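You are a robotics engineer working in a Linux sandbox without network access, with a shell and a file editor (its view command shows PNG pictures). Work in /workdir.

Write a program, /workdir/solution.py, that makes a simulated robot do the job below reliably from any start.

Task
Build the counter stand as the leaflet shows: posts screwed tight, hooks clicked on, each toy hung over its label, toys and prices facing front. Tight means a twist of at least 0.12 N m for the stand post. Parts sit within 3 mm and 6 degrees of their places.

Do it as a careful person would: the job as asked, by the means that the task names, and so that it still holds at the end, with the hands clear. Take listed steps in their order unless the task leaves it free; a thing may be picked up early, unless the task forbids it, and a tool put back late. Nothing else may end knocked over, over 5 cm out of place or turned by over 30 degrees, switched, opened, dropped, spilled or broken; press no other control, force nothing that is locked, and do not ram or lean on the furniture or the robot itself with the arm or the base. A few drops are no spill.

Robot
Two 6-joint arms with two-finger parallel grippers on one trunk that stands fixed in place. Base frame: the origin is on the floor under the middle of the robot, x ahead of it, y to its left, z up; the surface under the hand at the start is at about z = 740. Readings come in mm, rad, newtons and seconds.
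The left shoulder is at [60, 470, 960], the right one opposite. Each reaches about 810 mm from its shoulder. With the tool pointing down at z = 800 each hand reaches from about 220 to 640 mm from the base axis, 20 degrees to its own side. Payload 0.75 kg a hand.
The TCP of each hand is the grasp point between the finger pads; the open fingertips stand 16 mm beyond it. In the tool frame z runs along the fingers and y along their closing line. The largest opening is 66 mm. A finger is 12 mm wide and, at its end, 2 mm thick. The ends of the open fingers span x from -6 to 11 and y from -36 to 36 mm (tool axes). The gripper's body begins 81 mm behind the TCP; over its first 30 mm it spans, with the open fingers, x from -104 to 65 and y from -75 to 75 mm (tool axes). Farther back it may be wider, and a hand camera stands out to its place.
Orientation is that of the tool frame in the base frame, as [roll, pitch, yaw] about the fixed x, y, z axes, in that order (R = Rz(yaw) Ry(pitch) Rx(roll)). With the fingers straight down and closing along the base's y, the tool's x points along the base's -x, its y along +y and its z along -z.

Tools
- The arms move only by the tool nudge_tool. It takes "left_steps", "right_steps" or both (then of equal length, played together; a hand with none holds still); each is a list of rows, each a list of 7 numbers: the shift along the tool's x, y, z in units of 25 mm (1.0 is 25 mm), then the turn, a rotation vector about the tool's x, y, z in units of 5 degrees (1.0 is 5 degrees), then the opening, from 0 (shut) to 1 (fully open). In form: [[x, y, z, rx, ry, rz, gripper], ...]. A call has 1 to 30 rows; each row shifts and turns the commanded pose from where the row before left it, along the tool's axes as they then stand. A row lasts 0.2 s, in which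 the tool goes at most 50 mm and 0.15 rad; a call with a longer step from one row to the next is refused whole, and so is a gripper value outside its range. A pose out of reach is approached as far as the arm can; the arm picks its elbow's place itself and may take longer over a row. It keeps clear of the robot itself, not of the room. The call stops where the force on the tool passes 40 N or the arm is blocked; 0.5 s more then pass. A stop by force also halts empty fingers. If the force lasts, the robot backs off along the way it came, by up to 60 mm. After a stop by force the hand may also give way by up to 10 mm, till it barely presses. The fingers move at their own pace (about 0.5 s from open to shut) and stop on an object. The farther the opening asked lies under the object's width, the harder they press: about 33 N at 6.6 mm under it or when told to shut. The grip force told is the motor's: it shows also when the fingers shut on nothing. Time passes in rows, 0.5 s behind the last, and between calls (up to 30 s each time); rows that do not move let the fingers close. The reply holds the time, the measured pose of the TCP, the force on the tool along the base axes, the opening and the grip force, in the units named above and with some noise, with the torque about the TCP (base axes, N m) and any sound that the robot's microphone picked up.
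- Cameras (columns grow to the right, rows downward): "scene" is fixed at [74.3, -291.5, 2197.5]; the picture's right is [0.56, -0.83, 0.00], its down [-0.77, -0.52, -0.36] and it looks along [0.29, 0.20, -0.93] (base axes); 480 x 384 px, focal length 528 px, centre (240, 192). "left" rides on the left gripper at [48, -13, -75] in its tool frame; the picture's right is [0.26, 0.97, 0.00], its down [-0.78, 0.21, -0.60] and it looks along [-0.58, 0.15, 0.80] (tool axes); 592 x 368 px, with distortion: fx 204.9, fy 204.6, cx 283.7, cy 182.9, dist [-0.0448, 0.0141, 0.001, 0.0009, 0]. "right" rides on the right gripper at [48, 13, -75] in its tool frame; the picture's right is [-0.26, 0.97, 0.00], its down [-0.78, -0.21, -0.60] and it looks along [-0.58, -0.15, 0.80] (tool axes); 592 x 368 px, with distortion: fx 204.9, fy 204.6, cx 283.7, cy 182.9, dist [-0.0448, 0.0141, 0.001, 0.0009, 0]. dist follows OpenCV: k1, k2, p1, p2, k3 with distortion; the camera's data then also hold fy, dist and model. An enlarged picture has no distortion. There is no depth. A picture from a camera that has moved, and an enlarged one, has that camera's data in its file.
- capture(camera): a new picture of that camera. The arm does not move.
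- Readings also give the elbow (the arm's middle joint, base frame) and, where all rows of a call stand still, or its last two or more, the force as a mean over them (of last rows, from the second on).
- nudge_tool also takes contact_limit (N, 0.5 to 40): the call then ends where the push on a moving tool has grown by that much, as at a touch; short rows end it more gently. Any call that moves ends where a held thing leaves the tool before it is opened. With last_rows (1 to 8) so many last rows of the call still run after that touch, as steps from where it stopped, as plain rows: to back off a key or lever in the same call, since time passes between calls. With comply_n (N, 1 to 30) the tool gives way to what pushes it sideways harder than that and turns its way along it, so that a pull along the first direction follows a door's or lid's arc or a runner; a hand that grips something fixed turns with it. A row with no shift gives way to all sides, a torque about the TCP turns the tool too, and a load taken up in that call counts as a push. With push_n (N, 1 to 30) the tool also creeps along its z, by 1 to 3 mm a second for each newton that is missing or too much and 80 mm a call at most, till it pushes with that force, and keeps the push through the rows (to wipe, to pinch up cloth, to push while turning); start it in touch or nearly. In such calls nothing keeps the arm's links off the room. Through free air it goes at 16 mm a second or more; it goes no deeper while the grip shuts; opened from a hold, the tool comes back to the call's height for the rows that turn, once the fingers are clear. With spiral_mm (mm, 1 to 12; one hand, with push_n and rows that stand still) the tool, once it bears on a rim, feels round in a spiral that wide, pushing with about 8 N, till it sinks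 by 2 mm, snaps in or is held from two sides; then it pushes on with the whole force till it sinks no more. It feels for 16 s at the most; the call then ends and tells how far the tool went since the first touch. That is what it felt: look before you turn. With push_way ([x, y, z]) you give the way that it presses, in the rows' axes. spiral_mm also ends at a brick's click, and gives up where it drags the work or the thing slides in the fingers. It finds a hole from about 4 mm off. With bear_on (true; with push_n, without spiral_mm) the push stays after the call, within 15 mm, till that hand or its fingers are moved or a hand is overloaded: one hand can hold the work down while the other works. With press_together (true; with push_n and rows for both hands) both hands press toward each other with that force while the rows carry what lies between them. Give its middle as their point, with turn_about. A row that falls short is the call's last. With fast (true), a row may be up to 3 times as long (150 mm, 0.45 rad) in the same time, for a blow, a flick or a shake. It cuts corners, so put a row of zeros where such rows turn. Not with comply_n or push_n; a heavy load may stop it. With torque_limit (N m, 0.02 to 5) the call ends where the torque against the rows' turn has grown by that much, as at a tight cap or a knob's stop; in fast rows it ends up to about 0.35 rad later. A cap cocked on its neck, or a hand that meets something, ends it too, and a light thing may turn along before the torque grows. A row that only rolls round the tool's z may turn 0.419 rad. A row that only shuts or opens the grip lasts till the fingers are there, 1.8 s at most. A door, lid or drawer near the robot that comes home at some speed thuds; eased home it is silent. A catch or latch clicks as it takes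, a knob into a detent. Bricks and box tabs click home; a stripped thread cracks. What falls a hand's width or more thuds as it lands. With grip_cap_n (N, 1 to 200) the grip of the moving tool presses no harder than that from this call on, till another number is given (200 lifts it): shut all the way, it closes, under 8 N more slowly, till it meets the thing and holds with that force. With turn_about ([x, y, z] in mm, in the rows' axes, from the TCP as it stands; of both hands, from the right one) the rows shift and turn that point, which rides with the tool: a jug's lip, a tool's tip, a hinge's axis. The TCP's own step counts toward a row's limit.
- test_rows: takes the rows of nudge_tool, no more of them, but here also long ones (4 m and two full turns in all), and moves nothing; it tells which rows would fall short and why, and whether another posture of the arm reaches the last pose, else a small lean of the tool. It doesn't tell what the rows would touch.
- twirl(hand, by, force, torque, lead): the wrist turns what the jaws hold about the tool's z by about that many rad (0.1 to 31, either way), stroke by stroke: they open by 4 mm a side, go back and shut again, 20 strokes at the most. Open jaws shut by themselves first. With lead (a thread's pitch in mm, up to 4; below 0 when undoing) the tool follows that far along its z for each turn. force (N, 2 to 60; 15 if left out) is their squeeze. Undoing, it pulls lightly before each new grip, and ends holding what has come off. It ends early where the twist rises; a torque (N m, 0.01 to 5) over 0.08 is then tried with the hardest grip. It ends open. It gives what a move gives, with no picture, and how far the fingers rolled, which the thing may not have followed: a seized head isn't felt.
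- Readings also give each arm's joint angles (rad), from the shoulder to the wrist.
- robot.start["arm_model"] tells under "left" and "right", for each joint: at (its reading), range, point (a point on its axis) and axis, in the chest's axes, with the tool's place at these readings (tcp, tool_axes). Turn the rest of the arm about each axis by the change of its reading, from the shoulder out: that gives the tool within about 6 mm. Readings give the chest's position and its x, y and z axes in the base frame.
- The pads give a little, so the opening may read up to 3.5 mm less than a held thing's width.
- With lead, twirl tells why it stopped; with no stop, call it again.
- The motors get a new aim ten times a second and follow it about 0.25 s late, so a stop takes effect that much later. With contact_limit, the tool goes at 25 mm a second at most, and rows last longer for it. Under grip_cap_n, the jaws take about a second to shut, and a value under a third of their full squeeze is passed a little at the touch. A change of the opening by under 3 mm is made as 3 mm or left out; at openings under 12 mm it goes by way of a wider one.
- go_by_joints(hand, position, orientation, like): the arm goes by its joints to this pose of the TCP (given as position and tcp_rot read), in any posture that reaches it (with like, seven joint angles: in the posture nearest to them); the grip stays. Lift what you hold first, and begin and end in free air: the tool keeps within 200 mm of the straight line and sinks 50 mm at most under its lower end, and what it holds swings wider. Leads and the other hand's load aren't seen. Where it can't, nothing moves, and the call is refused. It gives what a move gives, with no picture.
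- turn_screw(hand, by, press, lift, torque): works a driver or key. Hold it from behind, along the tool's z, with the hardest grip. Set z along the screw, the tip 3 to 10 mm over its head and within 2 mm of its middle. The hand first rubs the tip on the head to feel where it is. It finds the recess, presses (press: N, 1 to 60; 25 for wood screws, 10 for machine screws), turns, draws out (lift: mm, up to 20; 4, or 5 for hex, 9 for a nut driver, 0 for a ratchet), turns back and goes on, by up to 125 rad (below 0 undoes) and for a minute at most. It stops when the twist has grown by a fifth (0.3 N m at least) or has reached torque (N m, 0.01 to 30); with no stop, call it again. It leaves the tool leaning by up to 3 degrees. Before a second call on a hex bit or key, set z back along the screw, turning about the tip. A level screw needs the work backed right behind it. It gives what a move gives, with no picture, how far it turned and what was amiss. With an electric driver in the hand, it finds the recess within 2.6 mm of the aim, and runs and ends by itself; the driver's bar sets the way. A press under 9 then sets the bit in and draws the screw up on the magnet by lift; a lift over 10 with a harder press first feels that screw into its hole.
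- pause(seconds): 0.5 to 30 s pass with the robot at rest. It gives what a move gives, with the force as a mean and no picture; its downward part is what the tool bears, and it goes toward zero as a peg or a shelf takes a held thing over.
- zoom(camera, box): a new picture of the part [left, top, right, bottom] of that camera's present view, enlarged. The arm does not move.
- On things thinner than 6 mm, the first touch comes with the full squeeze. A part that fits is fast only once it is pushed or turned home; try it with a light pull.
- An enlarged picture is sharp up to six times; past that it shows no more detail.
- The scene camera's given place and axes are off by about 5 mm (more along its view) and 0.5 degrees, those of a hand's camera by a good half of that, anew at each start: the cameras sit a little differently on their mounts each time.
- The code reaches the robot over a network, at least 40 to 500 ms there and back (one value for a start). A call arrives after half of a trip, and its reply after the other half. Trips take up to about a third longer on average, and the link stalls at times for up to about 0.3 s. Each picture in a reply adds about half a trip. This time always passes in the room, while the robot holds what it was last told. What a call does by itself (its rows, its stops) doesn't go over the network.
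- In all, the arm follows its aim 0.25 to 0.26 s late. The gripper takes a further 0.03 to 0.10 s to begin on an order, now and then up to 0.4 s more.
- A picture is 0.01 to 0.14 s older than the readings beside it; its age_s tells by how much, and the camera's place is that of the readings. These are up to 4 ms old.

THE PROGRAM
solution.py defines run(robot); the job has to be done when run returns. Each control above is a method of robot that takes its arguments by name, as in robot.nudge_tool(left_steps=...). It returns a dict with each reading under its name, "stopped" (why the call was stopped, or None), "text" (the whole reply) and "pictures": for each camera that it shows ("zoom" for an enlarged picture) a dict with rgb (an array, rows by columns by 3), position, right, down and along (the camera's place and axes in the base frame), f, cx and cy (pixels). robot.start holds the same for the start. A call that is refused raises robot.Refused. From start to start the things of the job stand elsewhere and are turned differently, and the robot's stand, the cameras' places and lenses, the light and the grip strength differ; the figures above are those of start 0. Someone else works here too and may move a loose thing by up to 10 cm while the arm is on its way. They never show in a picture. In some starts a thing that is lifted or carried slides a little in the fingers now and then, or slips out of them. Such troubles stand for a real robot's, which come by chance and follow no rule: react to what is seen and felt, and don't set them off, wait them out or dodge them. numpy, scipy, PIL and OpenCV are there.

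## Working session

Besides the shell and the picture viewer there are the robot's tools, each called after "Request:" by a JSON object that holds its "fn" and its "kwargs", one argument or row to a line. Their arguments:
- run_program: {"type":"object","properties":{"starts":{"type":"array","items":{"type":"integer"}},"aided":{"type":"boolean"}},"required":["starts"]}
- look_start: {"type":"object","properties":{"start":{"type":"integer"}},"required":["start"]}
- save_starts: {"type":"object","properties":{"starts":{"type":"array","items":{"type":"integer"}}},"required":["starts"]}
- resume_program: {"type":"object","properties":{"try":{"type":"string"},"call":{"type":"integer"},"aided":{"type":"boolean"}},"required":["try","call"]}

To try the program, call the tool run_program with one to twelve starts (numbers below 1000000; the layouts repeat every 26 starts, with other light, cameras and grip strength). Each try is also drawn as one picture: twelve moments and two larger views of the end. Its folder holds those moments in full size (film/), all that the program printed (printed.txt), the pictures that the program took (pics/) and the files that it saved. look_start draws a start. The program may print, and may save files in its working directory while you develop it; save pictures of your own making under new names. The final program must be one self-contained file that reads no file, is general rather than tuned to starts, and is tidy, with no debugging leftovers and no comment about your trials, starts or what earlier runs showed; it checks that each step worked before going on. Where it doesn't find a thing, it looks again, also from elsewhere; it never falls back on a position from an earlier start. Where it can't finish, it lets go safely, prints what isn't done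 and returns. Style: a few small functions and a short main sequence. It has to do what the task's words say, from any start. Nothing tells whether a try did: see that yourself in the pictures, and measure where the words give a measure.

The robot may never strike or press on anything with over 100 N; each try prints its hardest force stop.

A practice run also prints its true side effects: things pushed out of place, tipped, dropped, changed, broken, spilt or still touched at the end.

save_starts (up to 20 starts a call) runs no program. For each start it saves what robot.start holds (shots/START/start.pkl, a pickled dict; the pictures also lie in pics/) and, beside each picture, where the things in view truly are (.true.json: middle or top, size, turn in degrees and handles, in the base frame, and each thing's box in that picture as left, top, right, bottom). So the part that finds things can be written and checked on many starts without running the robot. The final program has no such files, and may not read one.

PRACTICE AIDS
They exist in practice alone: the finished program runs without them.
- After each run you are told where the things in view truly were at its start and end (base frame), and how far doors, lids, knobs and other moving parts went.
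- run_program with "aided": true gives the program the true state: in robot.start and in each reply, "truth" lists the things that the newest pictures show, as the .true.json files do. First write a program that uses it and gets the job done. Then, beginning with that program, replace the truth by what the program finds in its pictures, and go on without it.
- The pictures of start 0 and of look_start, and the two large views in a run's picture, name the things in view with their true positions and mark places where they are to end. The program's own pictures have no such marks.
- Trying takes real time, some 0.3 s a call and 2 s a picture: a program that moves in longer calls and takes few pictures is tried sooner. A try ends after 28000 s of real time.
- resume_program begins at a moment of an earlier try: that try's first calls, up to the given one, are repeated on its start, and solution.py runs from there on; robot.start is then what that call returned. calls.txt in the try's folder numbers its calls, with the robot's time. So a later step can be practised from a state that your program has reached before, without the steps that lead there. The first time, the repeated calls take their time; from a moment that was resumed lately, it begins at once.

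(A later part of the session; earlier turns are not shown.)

```bash
cd /workdir; cat src/80*
```

```text
# --------------------------------------------------------------------------------- picking, handing over, setting in

NUDGE = scatter((1.5, 1.5, 0), (0, 0, 0.4))
SLIP = scatter((7, 1.5, 7), (6, 9, 6))
SWINGS = pose(10 * Z, np.arange(-100, 101, 20)[:, None] * DEG * Y) @ pose(-10 * Z)


def pick_costs(world, part, obstacles):
    """The cost of each grip on a part that lies on the table, by arm, skew, turn and grip, and the tool poses."""
    kind, skews = part.kind, part.kind.skews[:, None, None]
    tips = part.pose @ kind.grips @ pose(8 * Z)
    axes = {CARDS: X, BARS: kind.grips[..., 0, :3]}.get(kind, tips[..., 2, :3])
    tools = tips @ pose(turn=skews[..., None] * axes) @ pose(-8 * Z)
    steps = [tools @ BACK, tools @ pose(-20 * Z), tools, pose(40 * Z) @ tools]
    for least in (0.8, -4):  # Where there is no other way, the fingers may brush against things.
        costs = np.array([arm.effort(steps, obstacles, opening_for(kind.widths + 16 * abs(skews)), least)
                          for arm in world.arms]) + 10 * (least < 0)
        if costs.min() < np.inf:
            break
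    return costs + kind.costs + (2 if kind is CARDS else 8) * abs(skews), tools


def seat_costs(arm, part, grips, widths, least=0.8):
    """The cost of setting a part into its seat with each of some grips."""
    tools, obstacles = [step @ grips for step in part.way(25)], arm.world.obstacles(part)
    return arm.effort(tools + [tools[-1] @ BACK], obstacles, opening_for(widths), least)


def costs_to_go(world, part):
    """For each arm and grip, the least cost of getting the part into its seat, by handovers if need be."""
    kind = part.kind
    costs = np.array([seat_costs(arm, part, kind.grips, kind.widths).min(0) for arm in world.arms]) + kind.costs
    for _ in range(3):
        costs = np.minimum(costs, (kind.handovers + costs[::-1, None]).min(2))
    return costs


def reach_for(arm, body, grip, opening):
    """Brings the open fingers round a body, looking on the way whether it is still there."""
    world = arm.world
    arm.open_to(opening)
    arm.travel(arm.solve(body.pose @ grip @ BACK))
    body.loosen(NUDGE, pose(body.middle))
    for back in (45, 18):
        arm.settle(body.pose @ grip @ pose(-back * Z), within=back / 12)
        seen = world.look(arm.camera, (body.pose @ grip)[:3, 3], 75, body)[0] or world.glimpse(body)
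        if not seen and body not in arm.other.carried:
            body.known = False
            raise Mishap(f"the {body.name} is not where it was")
        if norm(turn_of(inv(arm.tool.pose) @ body.pose @ grip)) > 25 * DEG:
            raise Mishap(f"the {body.name} lies another way round")
    arm.settle(body.pose @ grip, within=1.8)


def close_on(arm, part, grip, width):
    opening = arm.opening
    arm.grip(0)
    note('GRIP', part.name, width, arm.width, arm.squeeze)  # DEV
    if not arm.has_hold(width) or arm.width > opening - 6:
        part.known = part in arm.other.carried
        let_go(arm, width)
        raise Mishap(f"the fingers missed the {part.name}")
    part.put(arm.tool, inv(grip), scatter((2.5, 1, 2.5), (3, 4, 3)), arm.tool.pose)
    arm.held = part


def let_go(arm, width=0):
    arm.release()
    arm.grip(opening_for(max(width, arm.width + 1)))
    arm.glide(arm.tool.pose @ BACK, free=False)


def leave_on_table(arm, part):
    part.put(None, part.pose, scatter(4, 3), pose(part.middle))
    let_go(arm)
    part.known = part.kind is not CARDS and arm.world.glimpse(part)


def is_buried(world, part):
    others = [(other.shape, other.pose) for other in world.parts if other.known and other is not part]
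    return clearance(moved(drop_way(12, 18, 24, 30) @ part.pose, part.kind.balls), others).min() < -2


def pull(arm, part, rise):
    """Draws a held part over the table, clear of other things and by choice toward the arm."""
    shifts = pose(np.linspace(0.2, 1, 9)[:, None, None] * (75 * compass(24) + rise * Z))
    gaps = clearance(moved(shifts @ part.pose, part.kind.balls), arm.world.things(part), 10)
    costs = arm.effort(shifts @ arm.tool.pose, arm.obstacles(), arm.width) - gaps.sum(0)
    costs += norm(apply(shifts[-1], part.middle) - arm.shoulder[:3, 3], axis=1).clip(550) / 10
    note('PULL', costs.argmin(), costs.min())  # DEV
    if costs.min() < np.inf:
        arm.glide(shifts[-1, costs.argmin()] @ arm.tool.pose, 8, free=False)


def lift(arm, part):
    """Takes a part back out of its seat, or else straight up."""
    if part.lag(0) < 20:
        for step in part.way(10)[-2::-1]:
            if part.lag(-1) < norm((step - part.way()[-1])[:3, 3]):
                arm.glide(pose((step - part.pose)[:3, 3]) @ arm.tool.pose, 8, free=False)
        return
    arm.glide(pose(40 * Z) @ arm.tool.pose, free=False)


def pick(world, part, later):
    """Picks a part up, minding what each arm and grip will cost `later`. Returns the arm."""
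    if not part.known:
        locate(world, part)
    kind, (costs, tools) = part.kind, pick_costs(world, part, world.obstacles())
    after_sliding = np.min(later) + 6 * np.any(later) if len(part.approaches) < 6 and part.pose[2, 2] > 0.9 else np.inf
    costs += np.where(kind.costs < MAKESHIFT, later * np.ones((2, 1)), after_sliding)[:, None, None]
    approaches = (tools @ BACK)[..., :3, 3]
    costs += sum(5 * np.exp(-norm(approaches - tried, axis=-1) / 40) for tried in part.approaches)
    side, skew, turn, grip = np.unravel_index(costs.argmin(), costs.shape)
    note('PICK', part.name, side, skew, turn, grip, costs.min().round(1), np.isfinite(costs).sum(), kind.grips[0, grip, :3, 3], kind.grips[0, grip, :3, 2])  # DEV
    if costs.min() == np.inf:
        raise NoWay(f"no hand gets at the {part.name}")
    arm, angle, width = world.arms[side], kind.skews[skew], kind.widths[grip]
    part.approaches += (approaches[skew, turn, grip],)
    arm.other.park()
    reach_for(arm, part, inv(part.pose) @ tools[skew, turn, grip], opening_for(width + 16 * abs(angle)))
    neighbours = {card: inv(part.pose) @ card.pose for card in world.cards_touching(part)}
    buried = bool(neighbours) or is_buried(world, part)
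    close_on(arm, part, kind.grips[turn, grip], width)
    if kind.costs[grip] >= MAKESHIFT:
        pull(arm, part, 2)
        leave_on_table(arm, part)
        return pick(world, part, later)
    if buried:
        pull(arm, part, 10)
    lift(arm, part)
    for card, beside in neighbours.items():
        see_if_clinging(arm, card, beside)
    return arm


def see_if_clinging(arm, card, beside):
    """Looks whether a card that touched the held one has come along with it."""
    world, before = arm.world, card.pose
    card.put(arm.tool, arm.held.local @ beside, scatter(8, 9))
    with contextlib.suppress(NoWay):
        arm.glide(pose(max(TABLE + 25 - moved(arm.tool.pose, arm.load())[:, 2].min(), 10) * Z) @ arm.tool.pose, free=False)
        world.view(arm.other, card.middle, card.pose[:3, 1] * np.sign(card.pose[2, 1]), 230)
        if world.look(arm.other.camera, card.middle, 110, card)[0] > 0.6:
            note('CLING', True)  # DEV
            return
    card.put(None, before, scatter(8, 5))
    world.glimpse(card)
    note('CLING', False)  # DEV


def fetch(world, part, later=0):
    """Gets a part into a hand, and has the other hand pull off what clings to it. Returns the arm."""
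    arm = world.holder(part) or pick(world, part, later)
    for card in 3 * arm.carried:
        if card is not part and card in arm.carried and hand_over(arm, card) is not arm:
            put_down(arm.other)
    return arm


def meeting(giver, part, grip, width):
    """The giver's joint angles at which the other hand best takes the part with this grip, and the cost."""
    taker, count = giver.other, 2500
    places = RANDOM.uniform((300, -160, 860), (520, 160, 1120), (count, 3))
    gives = facing(places, RANDOM.normal((0.3, -giver.sign, -0.3), 0.6, (count, 3)), RANDOM.normal(0, 1, (count, 3)))
    takes = gives @ part.local @ grip
    ease = np.minimum(leeway(giver.solve(gives)), leeway(taker.solve(takes)))
    gives, takes = (tools[np.argsort(-ease)[:250]] for tools in (gives, takes))
    obstacles = giver.world.obstacles(*giver.carried)
    costs = giver.effort([gives, gives @ BACK], obstacles, giver.width, 22) + gives[:, 2, 3] / 100
    costs += taker.effort([takes, takes @ BACK], obstacles, width, 22)
    costs += np.where(clearance(moved(gives, giver.load()), obstacles) > 22, 0, np.inf)
    costs += norm(giver.solve(gives) - giver.joints, axis=1) / 4
    return giver.solve(gives[costs.argmin()]), costs.min()


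def hand_over(giver, part, later=0):
    """Passes a part to the other hand, unless it turns out to have swung. Returns the arm that then holds it."""
    world, taker, kind = giver.world, giver.other, part.kind
    beside = [(other.shape, inv(part.local) @ other.local) for other in giver.carried if other is not part]
    costs = kind.handover_costs(inv(part.local), giver.width, beside) + later
    options = []
    for turn, grip in zip(*np.unravel_index(np.argsort(costs, axis=None)[:12], costs.shape)):
        joints, cost = meeting(giver, part, kind.grips[turn, grip], kind.widths[grip])
        options.append((cost + costs[turn, grip], joints, kind.grips[turn, grip], kind.widths[grip]))
    cost, joints, grip, width = min(options, key=lambda option: option[0])
    note('HANDOVER', part.name, costs.min().round(1), np.array([o[0] for o in options]).round(), grip[:3, 3], grip[:3, 2])  # DEV
    if cost == np.inf:
        raise NoWay(f"the {part.name} cannot be handed over")
    taker.park()
    giver.travel(joints)
    _, closing, ahead, place = (part.pose @ grip)[:3].T
    if not examine(giver, part, [part.middle], closing * np.sign(closing @ (taker.tool.pose[:3, 3] - place)) - ahead):
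        return giver
    reach_for(taker, part, grip, opening_for(width))
    close_on(taker, part, inv(part.pose) @ taker.tool.pose, width)
    if part is giver.held:
        let_go(giver)
    else:
        giver.glide(pose(80 * unit(giver.held.middle - part.middle)) @ giver.tool.pose, 5, free=False)
    return taker


def examine(arm, part, spots, way, tools=()):
    """Measures how a part lies in the fingers, from where the other hand is not in the way of some tool poses.

    Returns whether it lies about as it was believed to.
    """
    world, camera, radius, believed = arm.world, arm.other.camera, part.shape.radius, part.local
    kept_free = [shape for tool in tools for shape in arm.shapes(arm.solve(tool))]
    part.loosen(scatter((3, 0.3, 3), (1, 6, 1)), arm.tool.pose)
    for widely in (False, True, True):
        world.view(arm.other, np.array(spots), way, 120 + radius + 40 * widely, kept_free)
        picture = world.snap(camera, part.middle, 25 + radius * (1 + widely))
        if widely:
            world.choose(camera, picture, part, [(arm.tool, swung, SLIP, arm.tool.pose) for swung in SWINGS @ believed])
        if world.measure(camera, picture, part):
            world.look(arm.camera, part.middle, 25 + radius, part)
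            return part.shape.mismatch(believed, part.local) < 20 * DEG
        part.local = believed
        spots, way = [*spots, part.middle], unit(way) + RANDOM.normal(0, 0.5, 3)
    put_down(arm)
    raise Mishap(f"the {part.name} does not show in the fingers")


def resting_poses(arm, part, count=30000):
    """Random poses on the table, with their costs, in which a held part nearly rests and the hand stays above it."""
    tilts = RANDOM.normal(0, (1, 1, 0), (800, 3)) * RANDOM.uniform(-0.1, 1, (800, 1)).clip(0)
    rests = RANDOM.integers(min(len(part.shape.rests), 2 if part.kind is CARDS else 3), size=len(tilts))
    places, hand = pose(turn=tilts) @ part.shape.rests[rests], hand_balls(opening_for(arm.width + 8))
    places[:, 2, 3] += arm.world.base.pose[2, 3] + 1 - apply(places, np.vstack(part.shape.ends))[..., 2].min(1)
    clear = clearance(moved(places @ inv(part.local), hand), FURNITURE[:1]) > 0
    costs = np.where(clear, 10 * norm(tilts, axis=1) + 3 * rests, np.inf)
    chosen, yaws = RANDOM.choice(np.argsort(costs)[:30], count), RANDOM.uniform(0, 2 * np.pi, (count, 1))
    places = pose(RANDOM.uniform((230, -520, 0), (780, 660, 0), (count, 3)), yaws * Z) @ places[chosen]
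    in_reach = leeway(arm.solve(places @ inv(part.local))) > 0.15
    return places[in_reach], costs[chosen][in_reach]


def put_down(arm, reserved=()):
    """Lays the held part on a free spot of the table."""
    world, part = arm.world, arm.held
    balls, (places, costs) = part.kind.balls, resting_poses(arm, part)
    things = [*world.things(*arm.carried), *world.stand_to_be(world.base.pose), *reserved]
    for every, count in ((len(balls) // 8, 1500), (2, 500)):
        gaps = clearance(moved(places, balls[::every]), things + FURNITURE[1:] + world.brinks, 45)
        kept = np.argsort(np.where(gaps > 5, costs - gaps / 3, np.inf))[:count]
        places, costs, gaps = places[kept], costs[kept], gaps[kept]
    tools, opening = places @ inv(part.local), opening_for(arm.width + 8)
    costs += np.where(gaps > 5, -gaps / 3, np.inf)
    costs += arm.effort([pose(50 * Z) @ tools, tools, tools @ BACK], FURNITURE + things, opening, 0)
    if costs.min() == np.inf:
        raise NoWay(f"there is no room to put the {part.name} down")
    note('DOWN', part.name, np.isfinite(costs).sum(), costs.min().round(1), gaps[costs.argmin()].round(), places[costs.argmin(), :3, 3].round(), places[costs.argmin(), 2, :3].round(2))  # DEV
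    arm.other.park()
    arm.travel(arm.solve(pose(50 * Z) @ tools[costs.argmin()]))
    arm.glide(tools[costs.argmin()], 6, free=False)
    leave_on_table(arm, part)


def carry_to_seat(arm, part):
    """Brings a held part before its seat, by handovers if need be. Returns the arm that then holds it."""
    world, turns = arm.world, part.kind.turns
    for _ in range(7):
        costs = seat_costs(arm, part, turns @ inv(part.local), arm.width, -1)
        note('SEAT', costs.min().round(1))  # DEV
        if costs.min() == np.inf:
            arm = hand_over(arm, part, costs_to_go(world, part)[world.arms.index(arm.other)])
            continue
        part.relabel(inv(turns[costs.argmin()]))
        arm.other.park()
        arm.travel(arm.solve(part.way(25)[0] @ inv(part.local)))
        tools, front = part.way() @ inv(part.local), [0, -0.7 * arm.sign, 0.4] - world.base.pose[:3, 1]
        steady = examine(arm, part, apply(part.way()[0], part.kind.spots), front, [*tools[[0, -1]], tools[-1] @ BACK])
        if steady and seat_costs(arm, part, inv(part.local)[None], arm.width, -1) < np.inf:
            return arm
    raise Mishap(f"no grip gets the {part.name} to its seat")


def line_up(arm, part):
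    """Brings a held part, by sight, to where its way into the seat begins."""
    world, spots = arm.world, part.kind.spots
    world.base.loosen(NUDGE)
    if not world.glimpse(world.base):
        raise Mishap("the base is not where it was")
    for cameras in ([arm.other.camera, world.scene], [arm.other.camera, arm.camera, world.scene]):
        for spot, camera in itertools.product(apply(part.way()[0], spots), cameras):
            world.look(camera, spot, 70, part, *part.mates)
        arm.settle(part.way()[0] @ inv(part.local), apply(part.local, spots))


def lag_at(arm, part, step):
    """Looks how far a held part lags behind a step of its way."""
    part.loosen(scatter((3, 0.3, 3), (1, 3, 1)), arm.tool.pose)
    arm.world.base.loosen(NUDGE / 4)
    for camera in (arm.other.camera, arm.camera):
        arm.world.look(camera, part.middle, part.shape.radius + 25, part, *part.mates)
    note('STEP', step, misfit(part), arm.force)  # DEV
    return part.lag(step)


def slide_in(arm, part):
    """Slides a part home. Where it sticks, it is coaxed on by pushing and wiggling."""
    kind = part.kind
    for step, ahead in enumerate(unit(np.diff(part.way()[:, :3, 3], axis=0)), 1):
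        arm.glide(part.way()[step] @ inv(part.local), 5, free=False)
        forces = [kind.force, kind.force / 2]
        while (lag := lag_at(arm, part, step)) > kind.jam / 2 and forces:
            arm.press(forces.pop() * ahead, apply(part.pose, kind.spots.mean(0)), 2)
        if lag > kind.jam:
            return


def leave_in_seat(arm, part):
    """Lets go of a part that is in far enough to drop home, and else takes it back out. Returns whether it was in."""
    if part.lag(-1 if part.kind is CARDS else 1) > part.kind.jam:
        lift(arm, part)
        return False
    part.take_as_seated()
    let_go(arm)
    return True


def set_in(arm, part):
    for _ in range(3):
        line_up(arm, part)
        slide_in(arm, part)
        if leave_in_seat(arm, part):
            return
    raise Mishap(f"the {part.name} jams")


def looks_seated(world, part, slack):
    """Looks, from several sides if need be, whether a part sits in its seat. None if it does not show at all."""
    radius, verdict = part.shape.radius, None
    for way in (None, (0.5, -1, 0.5), (-0.5, -1, 0.7), (0, -1, 0.3)):
        part.loosen(scatter(2, 100 / radius), pose(part.middle))
        world.base.loosen(NUDGE)
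        if way:
            arm = world.free_arm(part.middle)
            arm.other.park()
            world.view(arm, part.middle, world.base.pose[:3, :3] @ way, 140 + radius)
        seen = [world.look(arm.camera, part.middle, radius + 40, *part.mates, part)[-1] for arm in world.arms
                if arm.camera.covers(part.middle) and norm(arm.camera.pose[:3, 3] - part.middle) < 300 + radius]
        if any(seen) and (verdict := part.sits(slack)):
            break
    return verdict


def check_seated(world, part):
    if not (verdict := looks_seated(world, part, part.kind.slack)):
        part.hang_on(None)
        part.known, part.done = verdict is not None, False
        raise Mishap(f"the {part.name} does not sit in its seat")


def recover(arm, dropped):
    """After a mishap, frees a hand from the stand, and notes it if the part that it held is gone."""
    if part := arm.held:
        at_seat = part.lag(0) < 15
        if dropped or not arm.has_hold(part.kind.widths.min()):
            if at_seat:
                part.take_as_seated()
            arm.release()
        elif at_seat:
            leave_in_seat(arm, part)
    if not arm.held and arm.opening == 0:
        arm.grip(opening_for(arm.width))


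def attempt(world, step, *arguments):
    """Whether a step worked. If not, the empty hands draw back and what may have moved is no longer trusted."""
    try:
        step(world, *arguments)
        return True
    except (Mishap, ValueError, IndexError, cv2.error) as mishap:
        print("Mishap:", mishap)
        if not isinstance(mishap, Mishap): note('CRASH', traceback.format_exc())  # DEV
        dropped = "left the tool" in str(mishap)
        note('MISHAP', mishap, [arm.width for arm in world.arms])  # DEV
    for arm in world.arms:
        with contextlib.suppress(Mishap):
            recover(arm, dropped)
    for arm in 2 * sorted(world.arms, key=lambda arm: arm.held is not None):
        with contextlib.suppress(Mishap):
            arm.park()
    with contextlib.suppress(Mishap):
        locate(world, world.base)
        for rack in [body for body in world.bodies if body.known and body.shape in RACKS]:
            rack.loosen(16 * NUDGE)
            world.look(world.scene, rack.middle, rack.shape.radius + 30, rack)
    return False
```

```bash
cd /workdir; cat src/30* src/60* src/65*
```

```text
# ----------------------------------------------------------------------------------------- where things are believed

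class Belief:
    """One Kalman filter over the small errors of all frames."""

    def __init__(self):
        self.frames, self.cov = [], np.zeros((0, 0))

    def update(self, jacobian, weight, pull):
        """Takes in a measurement of `jacobian @ errors`, given as an information matrix and vector."""
        shared = self.cov @ jacobian.T
        gain = shared @ inv(np.eye(6) + weight @ jacobian @ shared)
        self.cov -= gain @ weight @ shared.T
        self.cov = (self.cov + self.cov.T) / 2
        for frame, step in zip(self.frames, screw((gain @ pull).reshape(-1, 6))):
            frame.local = frame.local @ step


class Frame:
    """A pose that hangs on a parent frame (None: the room) by an uncertain transform and a known joint."""

    def __init__(self, belief, parent, local, cov):
        self.belief, self.parent, self.local, self.joint = belief, parent, local, np.eye(4)
        self.rows = slice(len(belief.cov), len(belief.cov) + 6)
        belief.frames.append(self)
        belief.cov = np.pad(belief.cov, (0, 6))
        self.loosen(cov)

    @property
    def pose(self):
        return (self.parent.pose @ self.local if self.parent else self.local) @ self.joint

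    def jacobian(self):
        result = self.parent.jacobian() if self.parent else np.zeros((6, len(self.belief.cov)))
        result[:, self.rows] = adjoint(self.pose @ self.joint.T)
        return result

    def seen_from(self, other):
        """The pose in the other frame, its covariance in its own axes, and its Jacobian by all errors."""
        own = self.pose
        jacobian = adjoint(inv(own)) @ (self.jacobian() - (other.jacobian() if other else 0))
        return inv(other.pose) @ own if other else own, jacobian @ self.belief.cov @ jacobian.T, jacobian

    def loosen(self, cov, axes=None):
        """Adds uncertainty, given in the frame's own axes or in those of a pose in the room."""
        change = np.eye(6) if axes is None else adjoint(inv(self.pose) @ axes)
        self.belief.cov[self.rows, self.rows] += change @ cov @ change.T

    def fade(self, kept):
        self.belief.cov[self.rows] *= kept
        self.belief.cov[:, self.rows] *= kept

    def put(self, parent, local, cov, axes=None):
        """Forgets all about this frame and starts anew."""
        self.parent, self.local = parent, local
        self.fade(0)
        self.loosen(cov, axes)

    def relabel(self, turn):
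        """Turns the frame's own axes."""
        change, cov, self.local = adjoint(inv(turn)), self.belief.cov, self.local @ turn
        cov[self.rows] = change @ cov[self.rows]
        cov[:, self.rows] = cov[:, self.rows] @ change.T

    def hang_on(self, parent):
        """Makes the frame move with another one from now on."""
        self.local, cov, jacobian = self.seen_from(parent)
        self.parent, shared = parent, jacobian @ self.belief.cov
        shared[:, self.rows] = cov
        self.belief.cov[self.rows], self.belief.cov[:, self.rows] = shared, shared.T


class Body(Frame):
    """A thing on the table. It counts as an obstacle only while it is `known` where it is."""
    spread, propped, looks, home = 12.0, 0.0, np.zeros((4, 1)), np.eye(4)

    def __init__(self, belief, name, shape):
        super().__init__(belief, None, np.eye(4), scatter(0, 0))
        self.name, self.shape, self.known = name, shape, False

    @property
    def middle(self):
        return apply(self.pose, self.shape.middle)

    def read_print(self, picture, placed, screens):
        """Takes in what is printed on the body, where that matters."""

    def raise_onto_table(self):
        """Raises the body if it seems to be sunk into the table, and returns by how much."""
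        sunk = max(TABLE - apply(self.pose, np.vstack(self.shape.ends))[:, 2].min(), 0)
        self.local = pose(sunk * Z) @ self.local
        self.loosen(scatter(sunk * Z, 0), np.eye(4))
        return sunk

    def doubt(self, placed, eye):
        """Covariance, in its own axes, of a pose at which the body was glimpsed resting on the table."""
        middle, slant = apply(placed, self.shape.middle), self.propped / self.shape.radius / DEG
        cov = scatter((self.spread, self.spread, 0.1), (slant + 0.03, slant + 0.03, 4 / self.shape.radius / DEG))
        cov[:3, :3] += np.outer(unit(eye - middle), unit(eye - middle)) * self.propped ** 2
        change = adjoint(inv(placed) @ pose(middle))
        return change @ cov @ change.T
# ------------------------------------------------------------------------------------------------------- the world

class World:
    """The robot and all that is known about the table."""

    def __init__(self, robot):
        self.robot, self.belief, self.heard = robot, Belief(), ""
        self.base, self.parts, self.bodies, self.brinks, self.wanted = None, [], [], [], set()
        self.arms = [Arm(self, side) for side in ("left", "right")]
        self.scene = Camera(self.belief, "scene", robot.start["pictures"]["scene"])

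    def call(self, control, **arguments):
        try:
            reply = getattr(self.robot, control)(**arguments)
        except self.robot.Refused as refusal:
            raise Mishap(str(refusal)) from refusal
        if "left_position" in reply:
            self.heard += reply["text"]
            for arm in self.arms:
                arm.read(reply)
        return reply

    @property
    def stand(self):
        """The base and the parts that sit on it."""
        return [self.base, *(part for part in self.parts if part.parent is part.host)]

    @property
    def loose_parts(self):
        return [part for part in self.parts if part.known and not part.parent]

    def things(self, *without):
        return [(body.shape, body.pose) for body in self.bodies if body.known and body not in without]

    def stand_to_be(self, base, before=None):
        """The shapes and poses of the stand on a base, when it is finished or as it is before some part is added."""
        parts = [part for part in self.parts if not before or part.step <= before.step and part is not before]
        return [(body.shape, base @ body.home) for body in (self.base, *parts)]

    def obstacles(self, *without):
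        heights = [body.shape.high[2] - body.shape.low[2] for body in self.wanted if not body.known]
        return FURNITURE + self.things(*without) + [(UNEXPLORED, pose(height * Z)) for height in sorted(heights)[-1:]]

    def screens(self, camera, *without):
        arms = [part for arm in self.arms for part in arm.shapes() if arm is not camera.arm or part[0] is not PALM]
        return [(shape, np.eye(4)) for shape in TRUNK] + self.things(*without) + arms

    def snap(self, camera, centre, radius):
        """An enlarged picture of what lies within `radius` of `centre`."""
        seen = apply(inv(camera.pose), centre)
        depth = max(seen[2], 10)
        share = np.clip(radius * camera.focal * norm(seen) / depth ** 2 / camera.size[1], 1 / 12, 1 / 2)
        half = camera.size * share
        return self.zoom(camera, np.clip(seen[:2] / depth * camera.focal + camera.centre, half, camera.size - half), half)

    def zoom(self, camera, pixel, half):
        data = self.call("zoom", camera=camera.name, box=np.r_[pixel - half, pixel + half].tolist())["pictures"]["zoom"]
        if camera.arm:
            camera.arm.bend_to(camera_pose(data) @ inv(camera.told))
        return Picture(data)

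    def match(self, camera, picture, body):
        """Fits a body to a fresh picture. Returns the fit, what may hide the body, and the news for the filter."""
        expected, cov, jacobian = body.seen_from(camera)
        about, back = adjoint(pose(body.shape.middle)), inv(camera.pose)
        cov = 1.5 * cov + about @ scatter(0.7, 0.25) @ about.T
        screens = [(KNUCKLES, body.pose)] if body.shape is FINGERTIPS else self.screens(camera, body)
        screens = [(shape, back @ placed) for shape, placed in screens]
        fit = picture.fit(body.shape, expected, cov, screens)
        return fit, screens, (jacobian, fit.weight, (fit.weight + inv(cov)) @ twist_of(inv(expected) @ fit.pose))

    def measure(self, camera, picture, body, least=0.5):
        """Takes in a body's pose and returns how much of its outline shows; 0 if it is not where it should be."""
        fit, screens, news = self.match(camera, picture, body)
        if fit.share < least or fit.surprise > 30:
            return 0
        self.belief.update(*news)
        body.read_print(picture, fit.pose, screens)
        return fit.share

    def choose(self, camera, picture, body, guesses):
        """Puts a body at that one of some guesses (the arguments of its `put`) which fits a fresh picture best."""
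        def merit(guess):
            body.put(*guess)
            return self.match(camera, picture, body)[0].merit

        body.put(*(max(guesses, key=merit) if len(guesses) > 1 else guesses[0]))

    def look(self, camera, centre, radius, *bodies):
        picture = self.snap(camera, centre, radius)
        return [self.measure(camera, picture, body) for body in bodies]

    def glimpse(self, body):
        """Whether any camera, from where it is, sees the body where it should be."""
        cameras = [camera for camera in (self.scene, *(arm.camera for arm in self.arms)) if camera.covers(body.middle)]
        return any(self.measure(camera, self.snap(camera, body.middle, body.shape.radius + 20), body, 0.58)
                   for camera in cameras)

    def cards_touching(self, card):
        return [other for other in self.loose_parts if other is not card and other.shape is card.shape is CARD
                and clearance(moved(card.pose, card.kind.balls), [(CARD, other.pose)]) < 1]

    def holder(self, part):
        return next((arm for arm in self.arms if arm.held is part), None)

    def free_arm(self, place):
        """The empty arm that is nearest to a place."""
        return min(self.arms, key=lambda arm: (arm.held is not None, norm(arm.shoulder[:3, 3] - place)))

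    def lookouts(self, arm, spots, wanted, distance, kept_free):
        """Yields joint angles at which an arm's camera sees the spots, from about that direction and distance."""
        centre, count = spots.mean(0), 2000
        ways = unit(unit(wanted) + RANDOM.normal(0, 1, (count, 3)) * RANDOM.random((count, 1)))
        distances = distance * np.exp(RANDOM.normal(0.15, 0.35, count))
        eyes, aside = centre + ways * distances[:, None], RANDOM.normal(-0.38 * X, (0.06, 0.13, 0), (count, 3))
        cameras = facing(eyes, -ways, RANDOM.normal(0, 1, (count, 3))) @ pose(turn=aside)
        joints = arm.solve(cameras @ inv(arm.camera.local))
        costs = 3 * norm(ways - unit(wanted), axis=1) + 2 * abs(np.log(distances / distance))
        order = np.argsort(costs + 0.4 * norm(joints - arm.joints, axis=1))
        order, obstacles = order[leeway(joints[order]) > 0.05], arm.obstacles()
        screens = [part for part in obstacles if part[0].distance(apply(inv(part[1]), spots)).min() > 7]
        for some in map(np.array, itertools.batched(order, 20)):
            for k in some[arm.room(joints[some], [*obstacles, *kept_free], WIDEST) > 28]:
                if hidden(spots, eyes[k], screens).mean() < 0.25:
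                    yield joints[k]

    def view(self, arm, spots, wanted, distance, kept_free=()):
        for joints in itertools.islice(self.lookouts(arm, np.atleast_2d(spots), wanted, distance, kept_free), 3):
            with contextlib.suppress(NoWay):
                arm.travel(joints)
                return arm.open_to(WIDEST)
        raise NoWay(f"the {arm.side} camera finds no place to look from")
# -------------------------------------------------------------------------------------------- searching the table

WORKPLACE = (200, -580), (830, 700)
CONVINCING = {PRICE: 0.55, BAR: 0.55, POST_RACK: 0.66, HOOK_RACK: 0.66, CARD_RACK: 0.36}  # Shares of the outline.


def tiles(low, high, side):
    """The middles of tiles, at most so wide, that cover a stretch of the table."""
    return box(*(np.linspace(a, b, 1 + 2 * int(np.ceil((b - a) / side)))[1::2] for a, b in zip(low, high)), [TABLE])


class PlanView(Picture):
    """A stretch of the table as a camera would see it looking straight down, stitched at 1 mm a pixel.

    A view `on_base` serves to find what lies on the base, where colours are of no help.
    """

    def __init__(self, world, camera, low, high, on_base=False):
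        self.pose, self.stretch, self.on_base = facing(camera.pose[:3, 3], -Z, -X), (low, high), on_base
        low, high = np.subtract(low, (50, 130)), np.add(high, 130)
        size = (high - low)[::-1].astype(int)
        on_table = np.array([[0, -1, high[0]], [-1, 0, high[1]], [0, 0, TABLE], [0, 0, 1]])
        total = np.zeros((*size[::-1], 4), "f4")
        for spot in filter(camera.covers, tiles(low, high, 320)):
            picture = world.snap(camera, spot, 230)
            weight = np.outer(*(np.hanning(count) for count in picture.size[::-1]))[..., None] ** 2
            lens = np.r_[np.c_[np.eye(2) * picture.focal, picture.centre], [Z]]
            total += cv2.warpPerspective(np.dstack([picture.rgb * weight, weight]).astype("f4"),
                                         lens @ inv(camera.pose)[:3] @ on_table, size,
                                         flags=cv2.WARP_INVERSE_MAP | cv2.INTER_LINEAR)
        x, y, z = np.r_[high, TABLE] - self.pose[:3, 3]
        super().__init__({"rgb": (total[..., :3] / (total[..., 3:] + 1e-20)).astype("u1"), "f": -z, "cx": y + 0.5,
                          "cy": x + 0.5})
        self.taken = self.covered(world.screens(camera, *world.bodies)) | (total[..., 3] == 0)
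        outline = high - self.find_table()[:, 0, ::-1]
        self.brinks = [(BRINK, facing((-a * c, -b * c, 0), Z, (a, b, 0))) for a, b, c in ConvexHull(outline).equations]
        for thing in world.things(on_base and world.base):
            self.explain(*thing)

    def find_table(self):
        """Takes the commonest colour for the table's. Returns the table's outline, beyond which nothing counts."""
        colour = np.log(cv2.GaussianBlur(self.rgb.astype("f4"), (0, 0), 0.8) + 8)
        shade = colour.mean(2)
        chroma = colour - shade[..., None]
        sample = RANDOM.choice(chroma[~self.taken], 1000)
        alike = norm(sample[:, None] - sample, axis=2) < 0.05
        self.tint = 1.41 * norm(chroma - sample[alike[alike.sum(1).argmax()]].mean(0), axis=2)
        table = (self.tint < 0.09) & ~self.taken
        table = cv2.erode((table & (shade > np.median(shade[table]) - 0.45)).astype("u1"), np.ones((7, 7)))
        outline = cv2.convexHull(cv2.findNonZero(table))
        self.taken |= cv2.fillConvexPoly(table, outline, 1) == 0
        return outline

    def covered(self, screens):
        """Which pixels the screens (shape, pose in the room) take up."""
        pixels = np.dstack(np.meshgrid(*((np.arange(n // 4) + 0.5) * n / (n // 4) - 0.5 for n in self.size)))
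        points = apply(self.pose, np.insert(np.vstack(pixels) - self.centre, 2, self.focal, 1))
        mask = hidden(points, self.pose[:3, 3], screens, 4).reshape(pixels.shape[:2])
        return cv2.resize(mask.astype("f4"), self.size) > 0.4

    def likeness(self, shape):
        return (0.5 + np.minimum(self.tint - shape.tint[0], shape.tint[1] - self.tint) / 0.08).clip(0, 1)

    def explain(self, shape, placed):
        """Marks the pixels of a known thing, but not pale things that lie on a rack."""
        covered = self.covered([(shape, placed)])
        inner = cv2.erode(covered.astype("u1"), np.ones((17, 17))) * (shape in RACKS)
        self.taken |= covered & (self.tint > np.where(inner, WARM[0], PALE[0]))

    def evidence(self, shape, scale):
        """The edge maps, followed by a map of what may be the shape and one of what may be something else."""
        inside = 255 * self.likeness(shape)
        layers = np.dstack([inside, 255 - inside, 0 * inside]).astype("u1")
        if self.on_base:
            layers[:] = 205, 205, 0
        layers[self.taken] = 110, 230, 255
        layers = cv2.resize(layers, None, fx=1 / scale, fy=1 / scale, interpolation=cv2.INTER_AREA)
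        inside, outside, _ = cv2.split(cv2.dilate(layers, np.ones((3, 3))))
        return np.r_[np.where(layers[..., 2] > 200, self.edges(scale) // 2 + 60, self.edges(scale)), [inside, outside]]

    def rate(self, windows, scale, shape, placed):
        """(score, pose) by the edges on a shape's outline and the colours on both sides of it."""
        eye = inv(placed)[:3, 3]
        points, ways = shape.outline(eye, 130 if scale > 1 else 250)
        beside = points + unit(np.cross(ways, points - eye)) * np.resize([-6, 1.4, 6, -1.4], (len(points), 1))
        on = shape.hides(2 * beside - eye, eye, 0)
        score, placed = self.slide(windows, scale, placed, (points, self.directions(placed, points, ways)),
                                   (beside[on], -2), (beside[~on], -1))
        return score * min(0.45 + 2 * on.mean(), 1), placed

    def proposals(self, shape):
        """(score, pose in the view) of the shape in each way that it can rest, at its best place in each tile."""
        scale, results = int(np.clip(shape.radius / 40, 2, 6)), []
        maps = self.evidence(shape, scale)
        for rest in pose(12 * self.on_base * Z) @ shape.rests:
            corners = apply(rest, np.vstack(shape.ends))
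            side = np.clip(7 * scale * (self.focal / corners[:, 2].max() - 1), 50, 220)
            circle = 2 * np.pi / (len(shape.turns) if rest[2, 2] > 0.99 else 1)
            yaws = np.arange(0, circle, 2.5 * scale / norm(corners[:, :2], axis=1).max())
            windows = windows_on(maps, int(side / 2 / scale) + 2)
            results += [self.rate(windows, scale, shape, placed) for placed in
                        np.vstack(inv(self.pose) @ pose(tiles(*self.stretch, side), yaws[:, None, None] * Z) @ rest)]
        return sorted(results, key=lambda result: -result[0])

    def candidates(self, body, things, least):
        """Yields, for one place after another, the poses in which a body like this one may lie there."""
        shape, eye, back = body.shape, self.pose[:3, 3], inv(self.pose)
        left = [(1, back @ placed @ slot) for rack, placed in things for slot in STOWED.get((rack, shape), ())]
        left += self.proposals(shape)
        screens = [(CARD, back @ pose(6 * Z) @ placed) for thing, placed in things if thing is CARD]
        for _ in range(20):
            if not left or left[0][0] < least:
                return
            places = self.project(apply(np.array([placed for _, placed in left]), shape.middle))
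            near, best, poses = norm(places - places[0], axis=1) < shape.radius / 2.5, left[0][0], []
            for score, placed in itertools.compress(left, near):
                if score > 0.8 * best and len(poses) < 6 and all(shape.mismatch(placed, other) > 0.4 for other in poses):
                    poses.append(placed)
            stowed = best == 1
            left = left[1:] if stowed else list(itertools.compress(left, ~near))
            for _ in range(0 if stowed else 2):
                poses = [self.fit(shape, placed, body.doubt(self.pose @ placed, eye), screens).pose for placed in poses]
            windows = windows_on(self.evidence(shape, 1), 5 if stowed else 1)
            scores = [self.rate(windows, 1, shape, placed)[0] for placed in poses]
            note('CAND', body.name, round(best, 2), np.round(scores, 2), apply(self.pose @ poses[0], shape.middle).round())  # DEV
            poses = [self.pose @ poses[k] for k in np.argsort(scores)[::-1]]
            outline = apply(poses[0], shape.outline(apply(inv(poses[0]), eye), 100)[0])
            if max(scores) > (0.25 if stowed else least) and hidden(outline, eye, things, 2).mean() < 0.75:
                yield poses


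def confirm(world, body, poses, eye):
    """Looks closely, from two sides, whether a body lies in one of these poses."""
    shape, centre = body.shape, apply(poses[0], body.shape.middle)
    arm = world.free_arm(centre)
    arm.other.park()
    body.looks, placed, shares = Body.looks, poses[0], []
    homeward, across = unit((arm.shoulder[:3, 3] - centre) * [1, 1, 0]), -arm.sign * Y
    while np.count_nonzero(shares) < 2:
        normal = placed[:3, np.argmin(shape.high - shape.low)]
        across = -across if abs(normal[2]) > 0.8 else -np.sign(normal @ across) * unit(normal * [1, 1, 0])
        spots = (centre + apply(placed, box(*zip(shape.low, shape.high)))) / 2
        world.view(arm, spots, 0.4 * homeward + 1.4 * across + 2 * Z + normal[2] * normal, 150 + shape.radius)
        picture = world.snap(arm.camera, centre, shape.radius + 30)
        if not shares:
            world.choose(arm.camera, picture, body, [(None, guess, body.doubt(guess, eye)) for guess in poses])
            placed = body.pose
        shares.append(world.measure(arm.camera, picture, body, CONVINCING.get(shape, 0.5)))
        if shares.count(0) > len(shares) / 2:
            return False
    printed = body.looks.max() > {CARD: 0, PRICE: 0.55 if sum(shares) < 1.65 else 0}.get(shape, -1)
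    twin = any(other.known and other.shape is shape and norm(other.middle - body.middle) < 8 for other in world.bodies)
    return printed and not twin and body.raise_onto_table() < 11


def clear_view(world):
    """Takes the arms out of the scene camera's view of the table."""
    for arm in world.arms:
        arm.park()
    for arm in world.arms:
        with contextlib.suppress(NoWay):
            arm.duck(world.scene.pose[:3, 3], tiles(*WORKPLACE, 50))


def plan_views(world, near):
    """Yields views of the table: the scene camera's, and then those of the hands, beginning near a place."""
    clear_view(world)
    view = PlanView(world, world.scene, *WORKPLACE)
    world.brinks = view.brinks
    yield view
    if world.base.known and world.wanted <= set(world.parts):
        corners = apply(world.base.pose, np.vstack(BASE.ends))[:, :2]
        yield PlanView(world, world.scene, corners.min(0), corners.max(0), on_base=True)
    for spot in sorted(tiles(*WORKPLACE, 330), key=lambda spot: norm(spot - near)):
        arm = world.free_arm(spot)
        arm.other.park()
        with contextlib.suppress(NoWay):
            world.view(arm, spot, (-0.3, 0, 1), 430)
            yield PlanView(world, arm.camera, spot[:2] - 190, spot[:2] + 190)


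def spot_in(world, view, bodies, least):
    """Looks in a plan view for some bodies of the same shape."""
    for poses in view.candidates(bodies[0], world.things(), least):
        body, eye = bodies[0], view.pose[:3, 3]
        with contextlib.suppress(NoWay):
            body.known = confirm(world, body, poses, eye)
            # A card that this one covers in part may have been misread.
            for card in world.cards_touching(body) if body.known else ():
                confirm(world, card, [card.pose], eye)
        note('CONFIRM', body.name, body.known, body.middle)  # DEV
        if body.known:
            view.explain(body.shape, bodies.pop(0).pose)
        if not bodies:
            return


def find(world, bodies):
    """Searches the table for the bodies. Till they are found, the hands keep higher than they may stand."""
    for body in bodies:
        body.known = False
    world.wanted.update(bodies)
    try:
        for view in plan_views(world, bodies[0].middle):
            keep_plan(world, view)  # DEV
            for least, shape in itertools.product((0.53, 0.34), dict.fromkeys(body.shape for body in bodies)):
                if missing := [body for body in bodies if body.shape is shape and not body.known]:
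                    spot_in(world, view, missing, least - 0.15 if shape in (LEAFLET, BAR, *RACKS) else least)
            if all(body.known for body in bodies):
                return True
        return False
    finally:
        world.wanted -= set(bodies)


def locate(world, body):
    """Makes sure where a body is that may have moved."""
    body.loosen(scatter((3, 3, 0), (0, 0, 1)), pose(body.middle))
    if not (body.known and world.glimpse(body) or find(world, [body])):
        raise Mishap(f"the {body.name} is nowhere to be seen")


def calibrate(world, distance, ways):
    """Lets each hand look at the base from these directions, and at its own fingertips."""
    base = world.base
    for arm in world.arms:
        arm.other.park()
        for way in ways:
            with contextlib.suppress(NoWay):
                world.view(arm, apply(base.pose, box(both(100), both(40), [30])), np.multiply(way, [1, arm.sign, 1]), distance)
                world.look(arm.camera, base.middle, 70 + 0.4 * distance, base)
        world.measure(arm.camera, world.snap(arm.camera, arm.tool.pose[:3, 3], 45), arm.tips, 0.4)
    clear_view(world)
    world.look(world.scene, base.middle, 220, base)
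```

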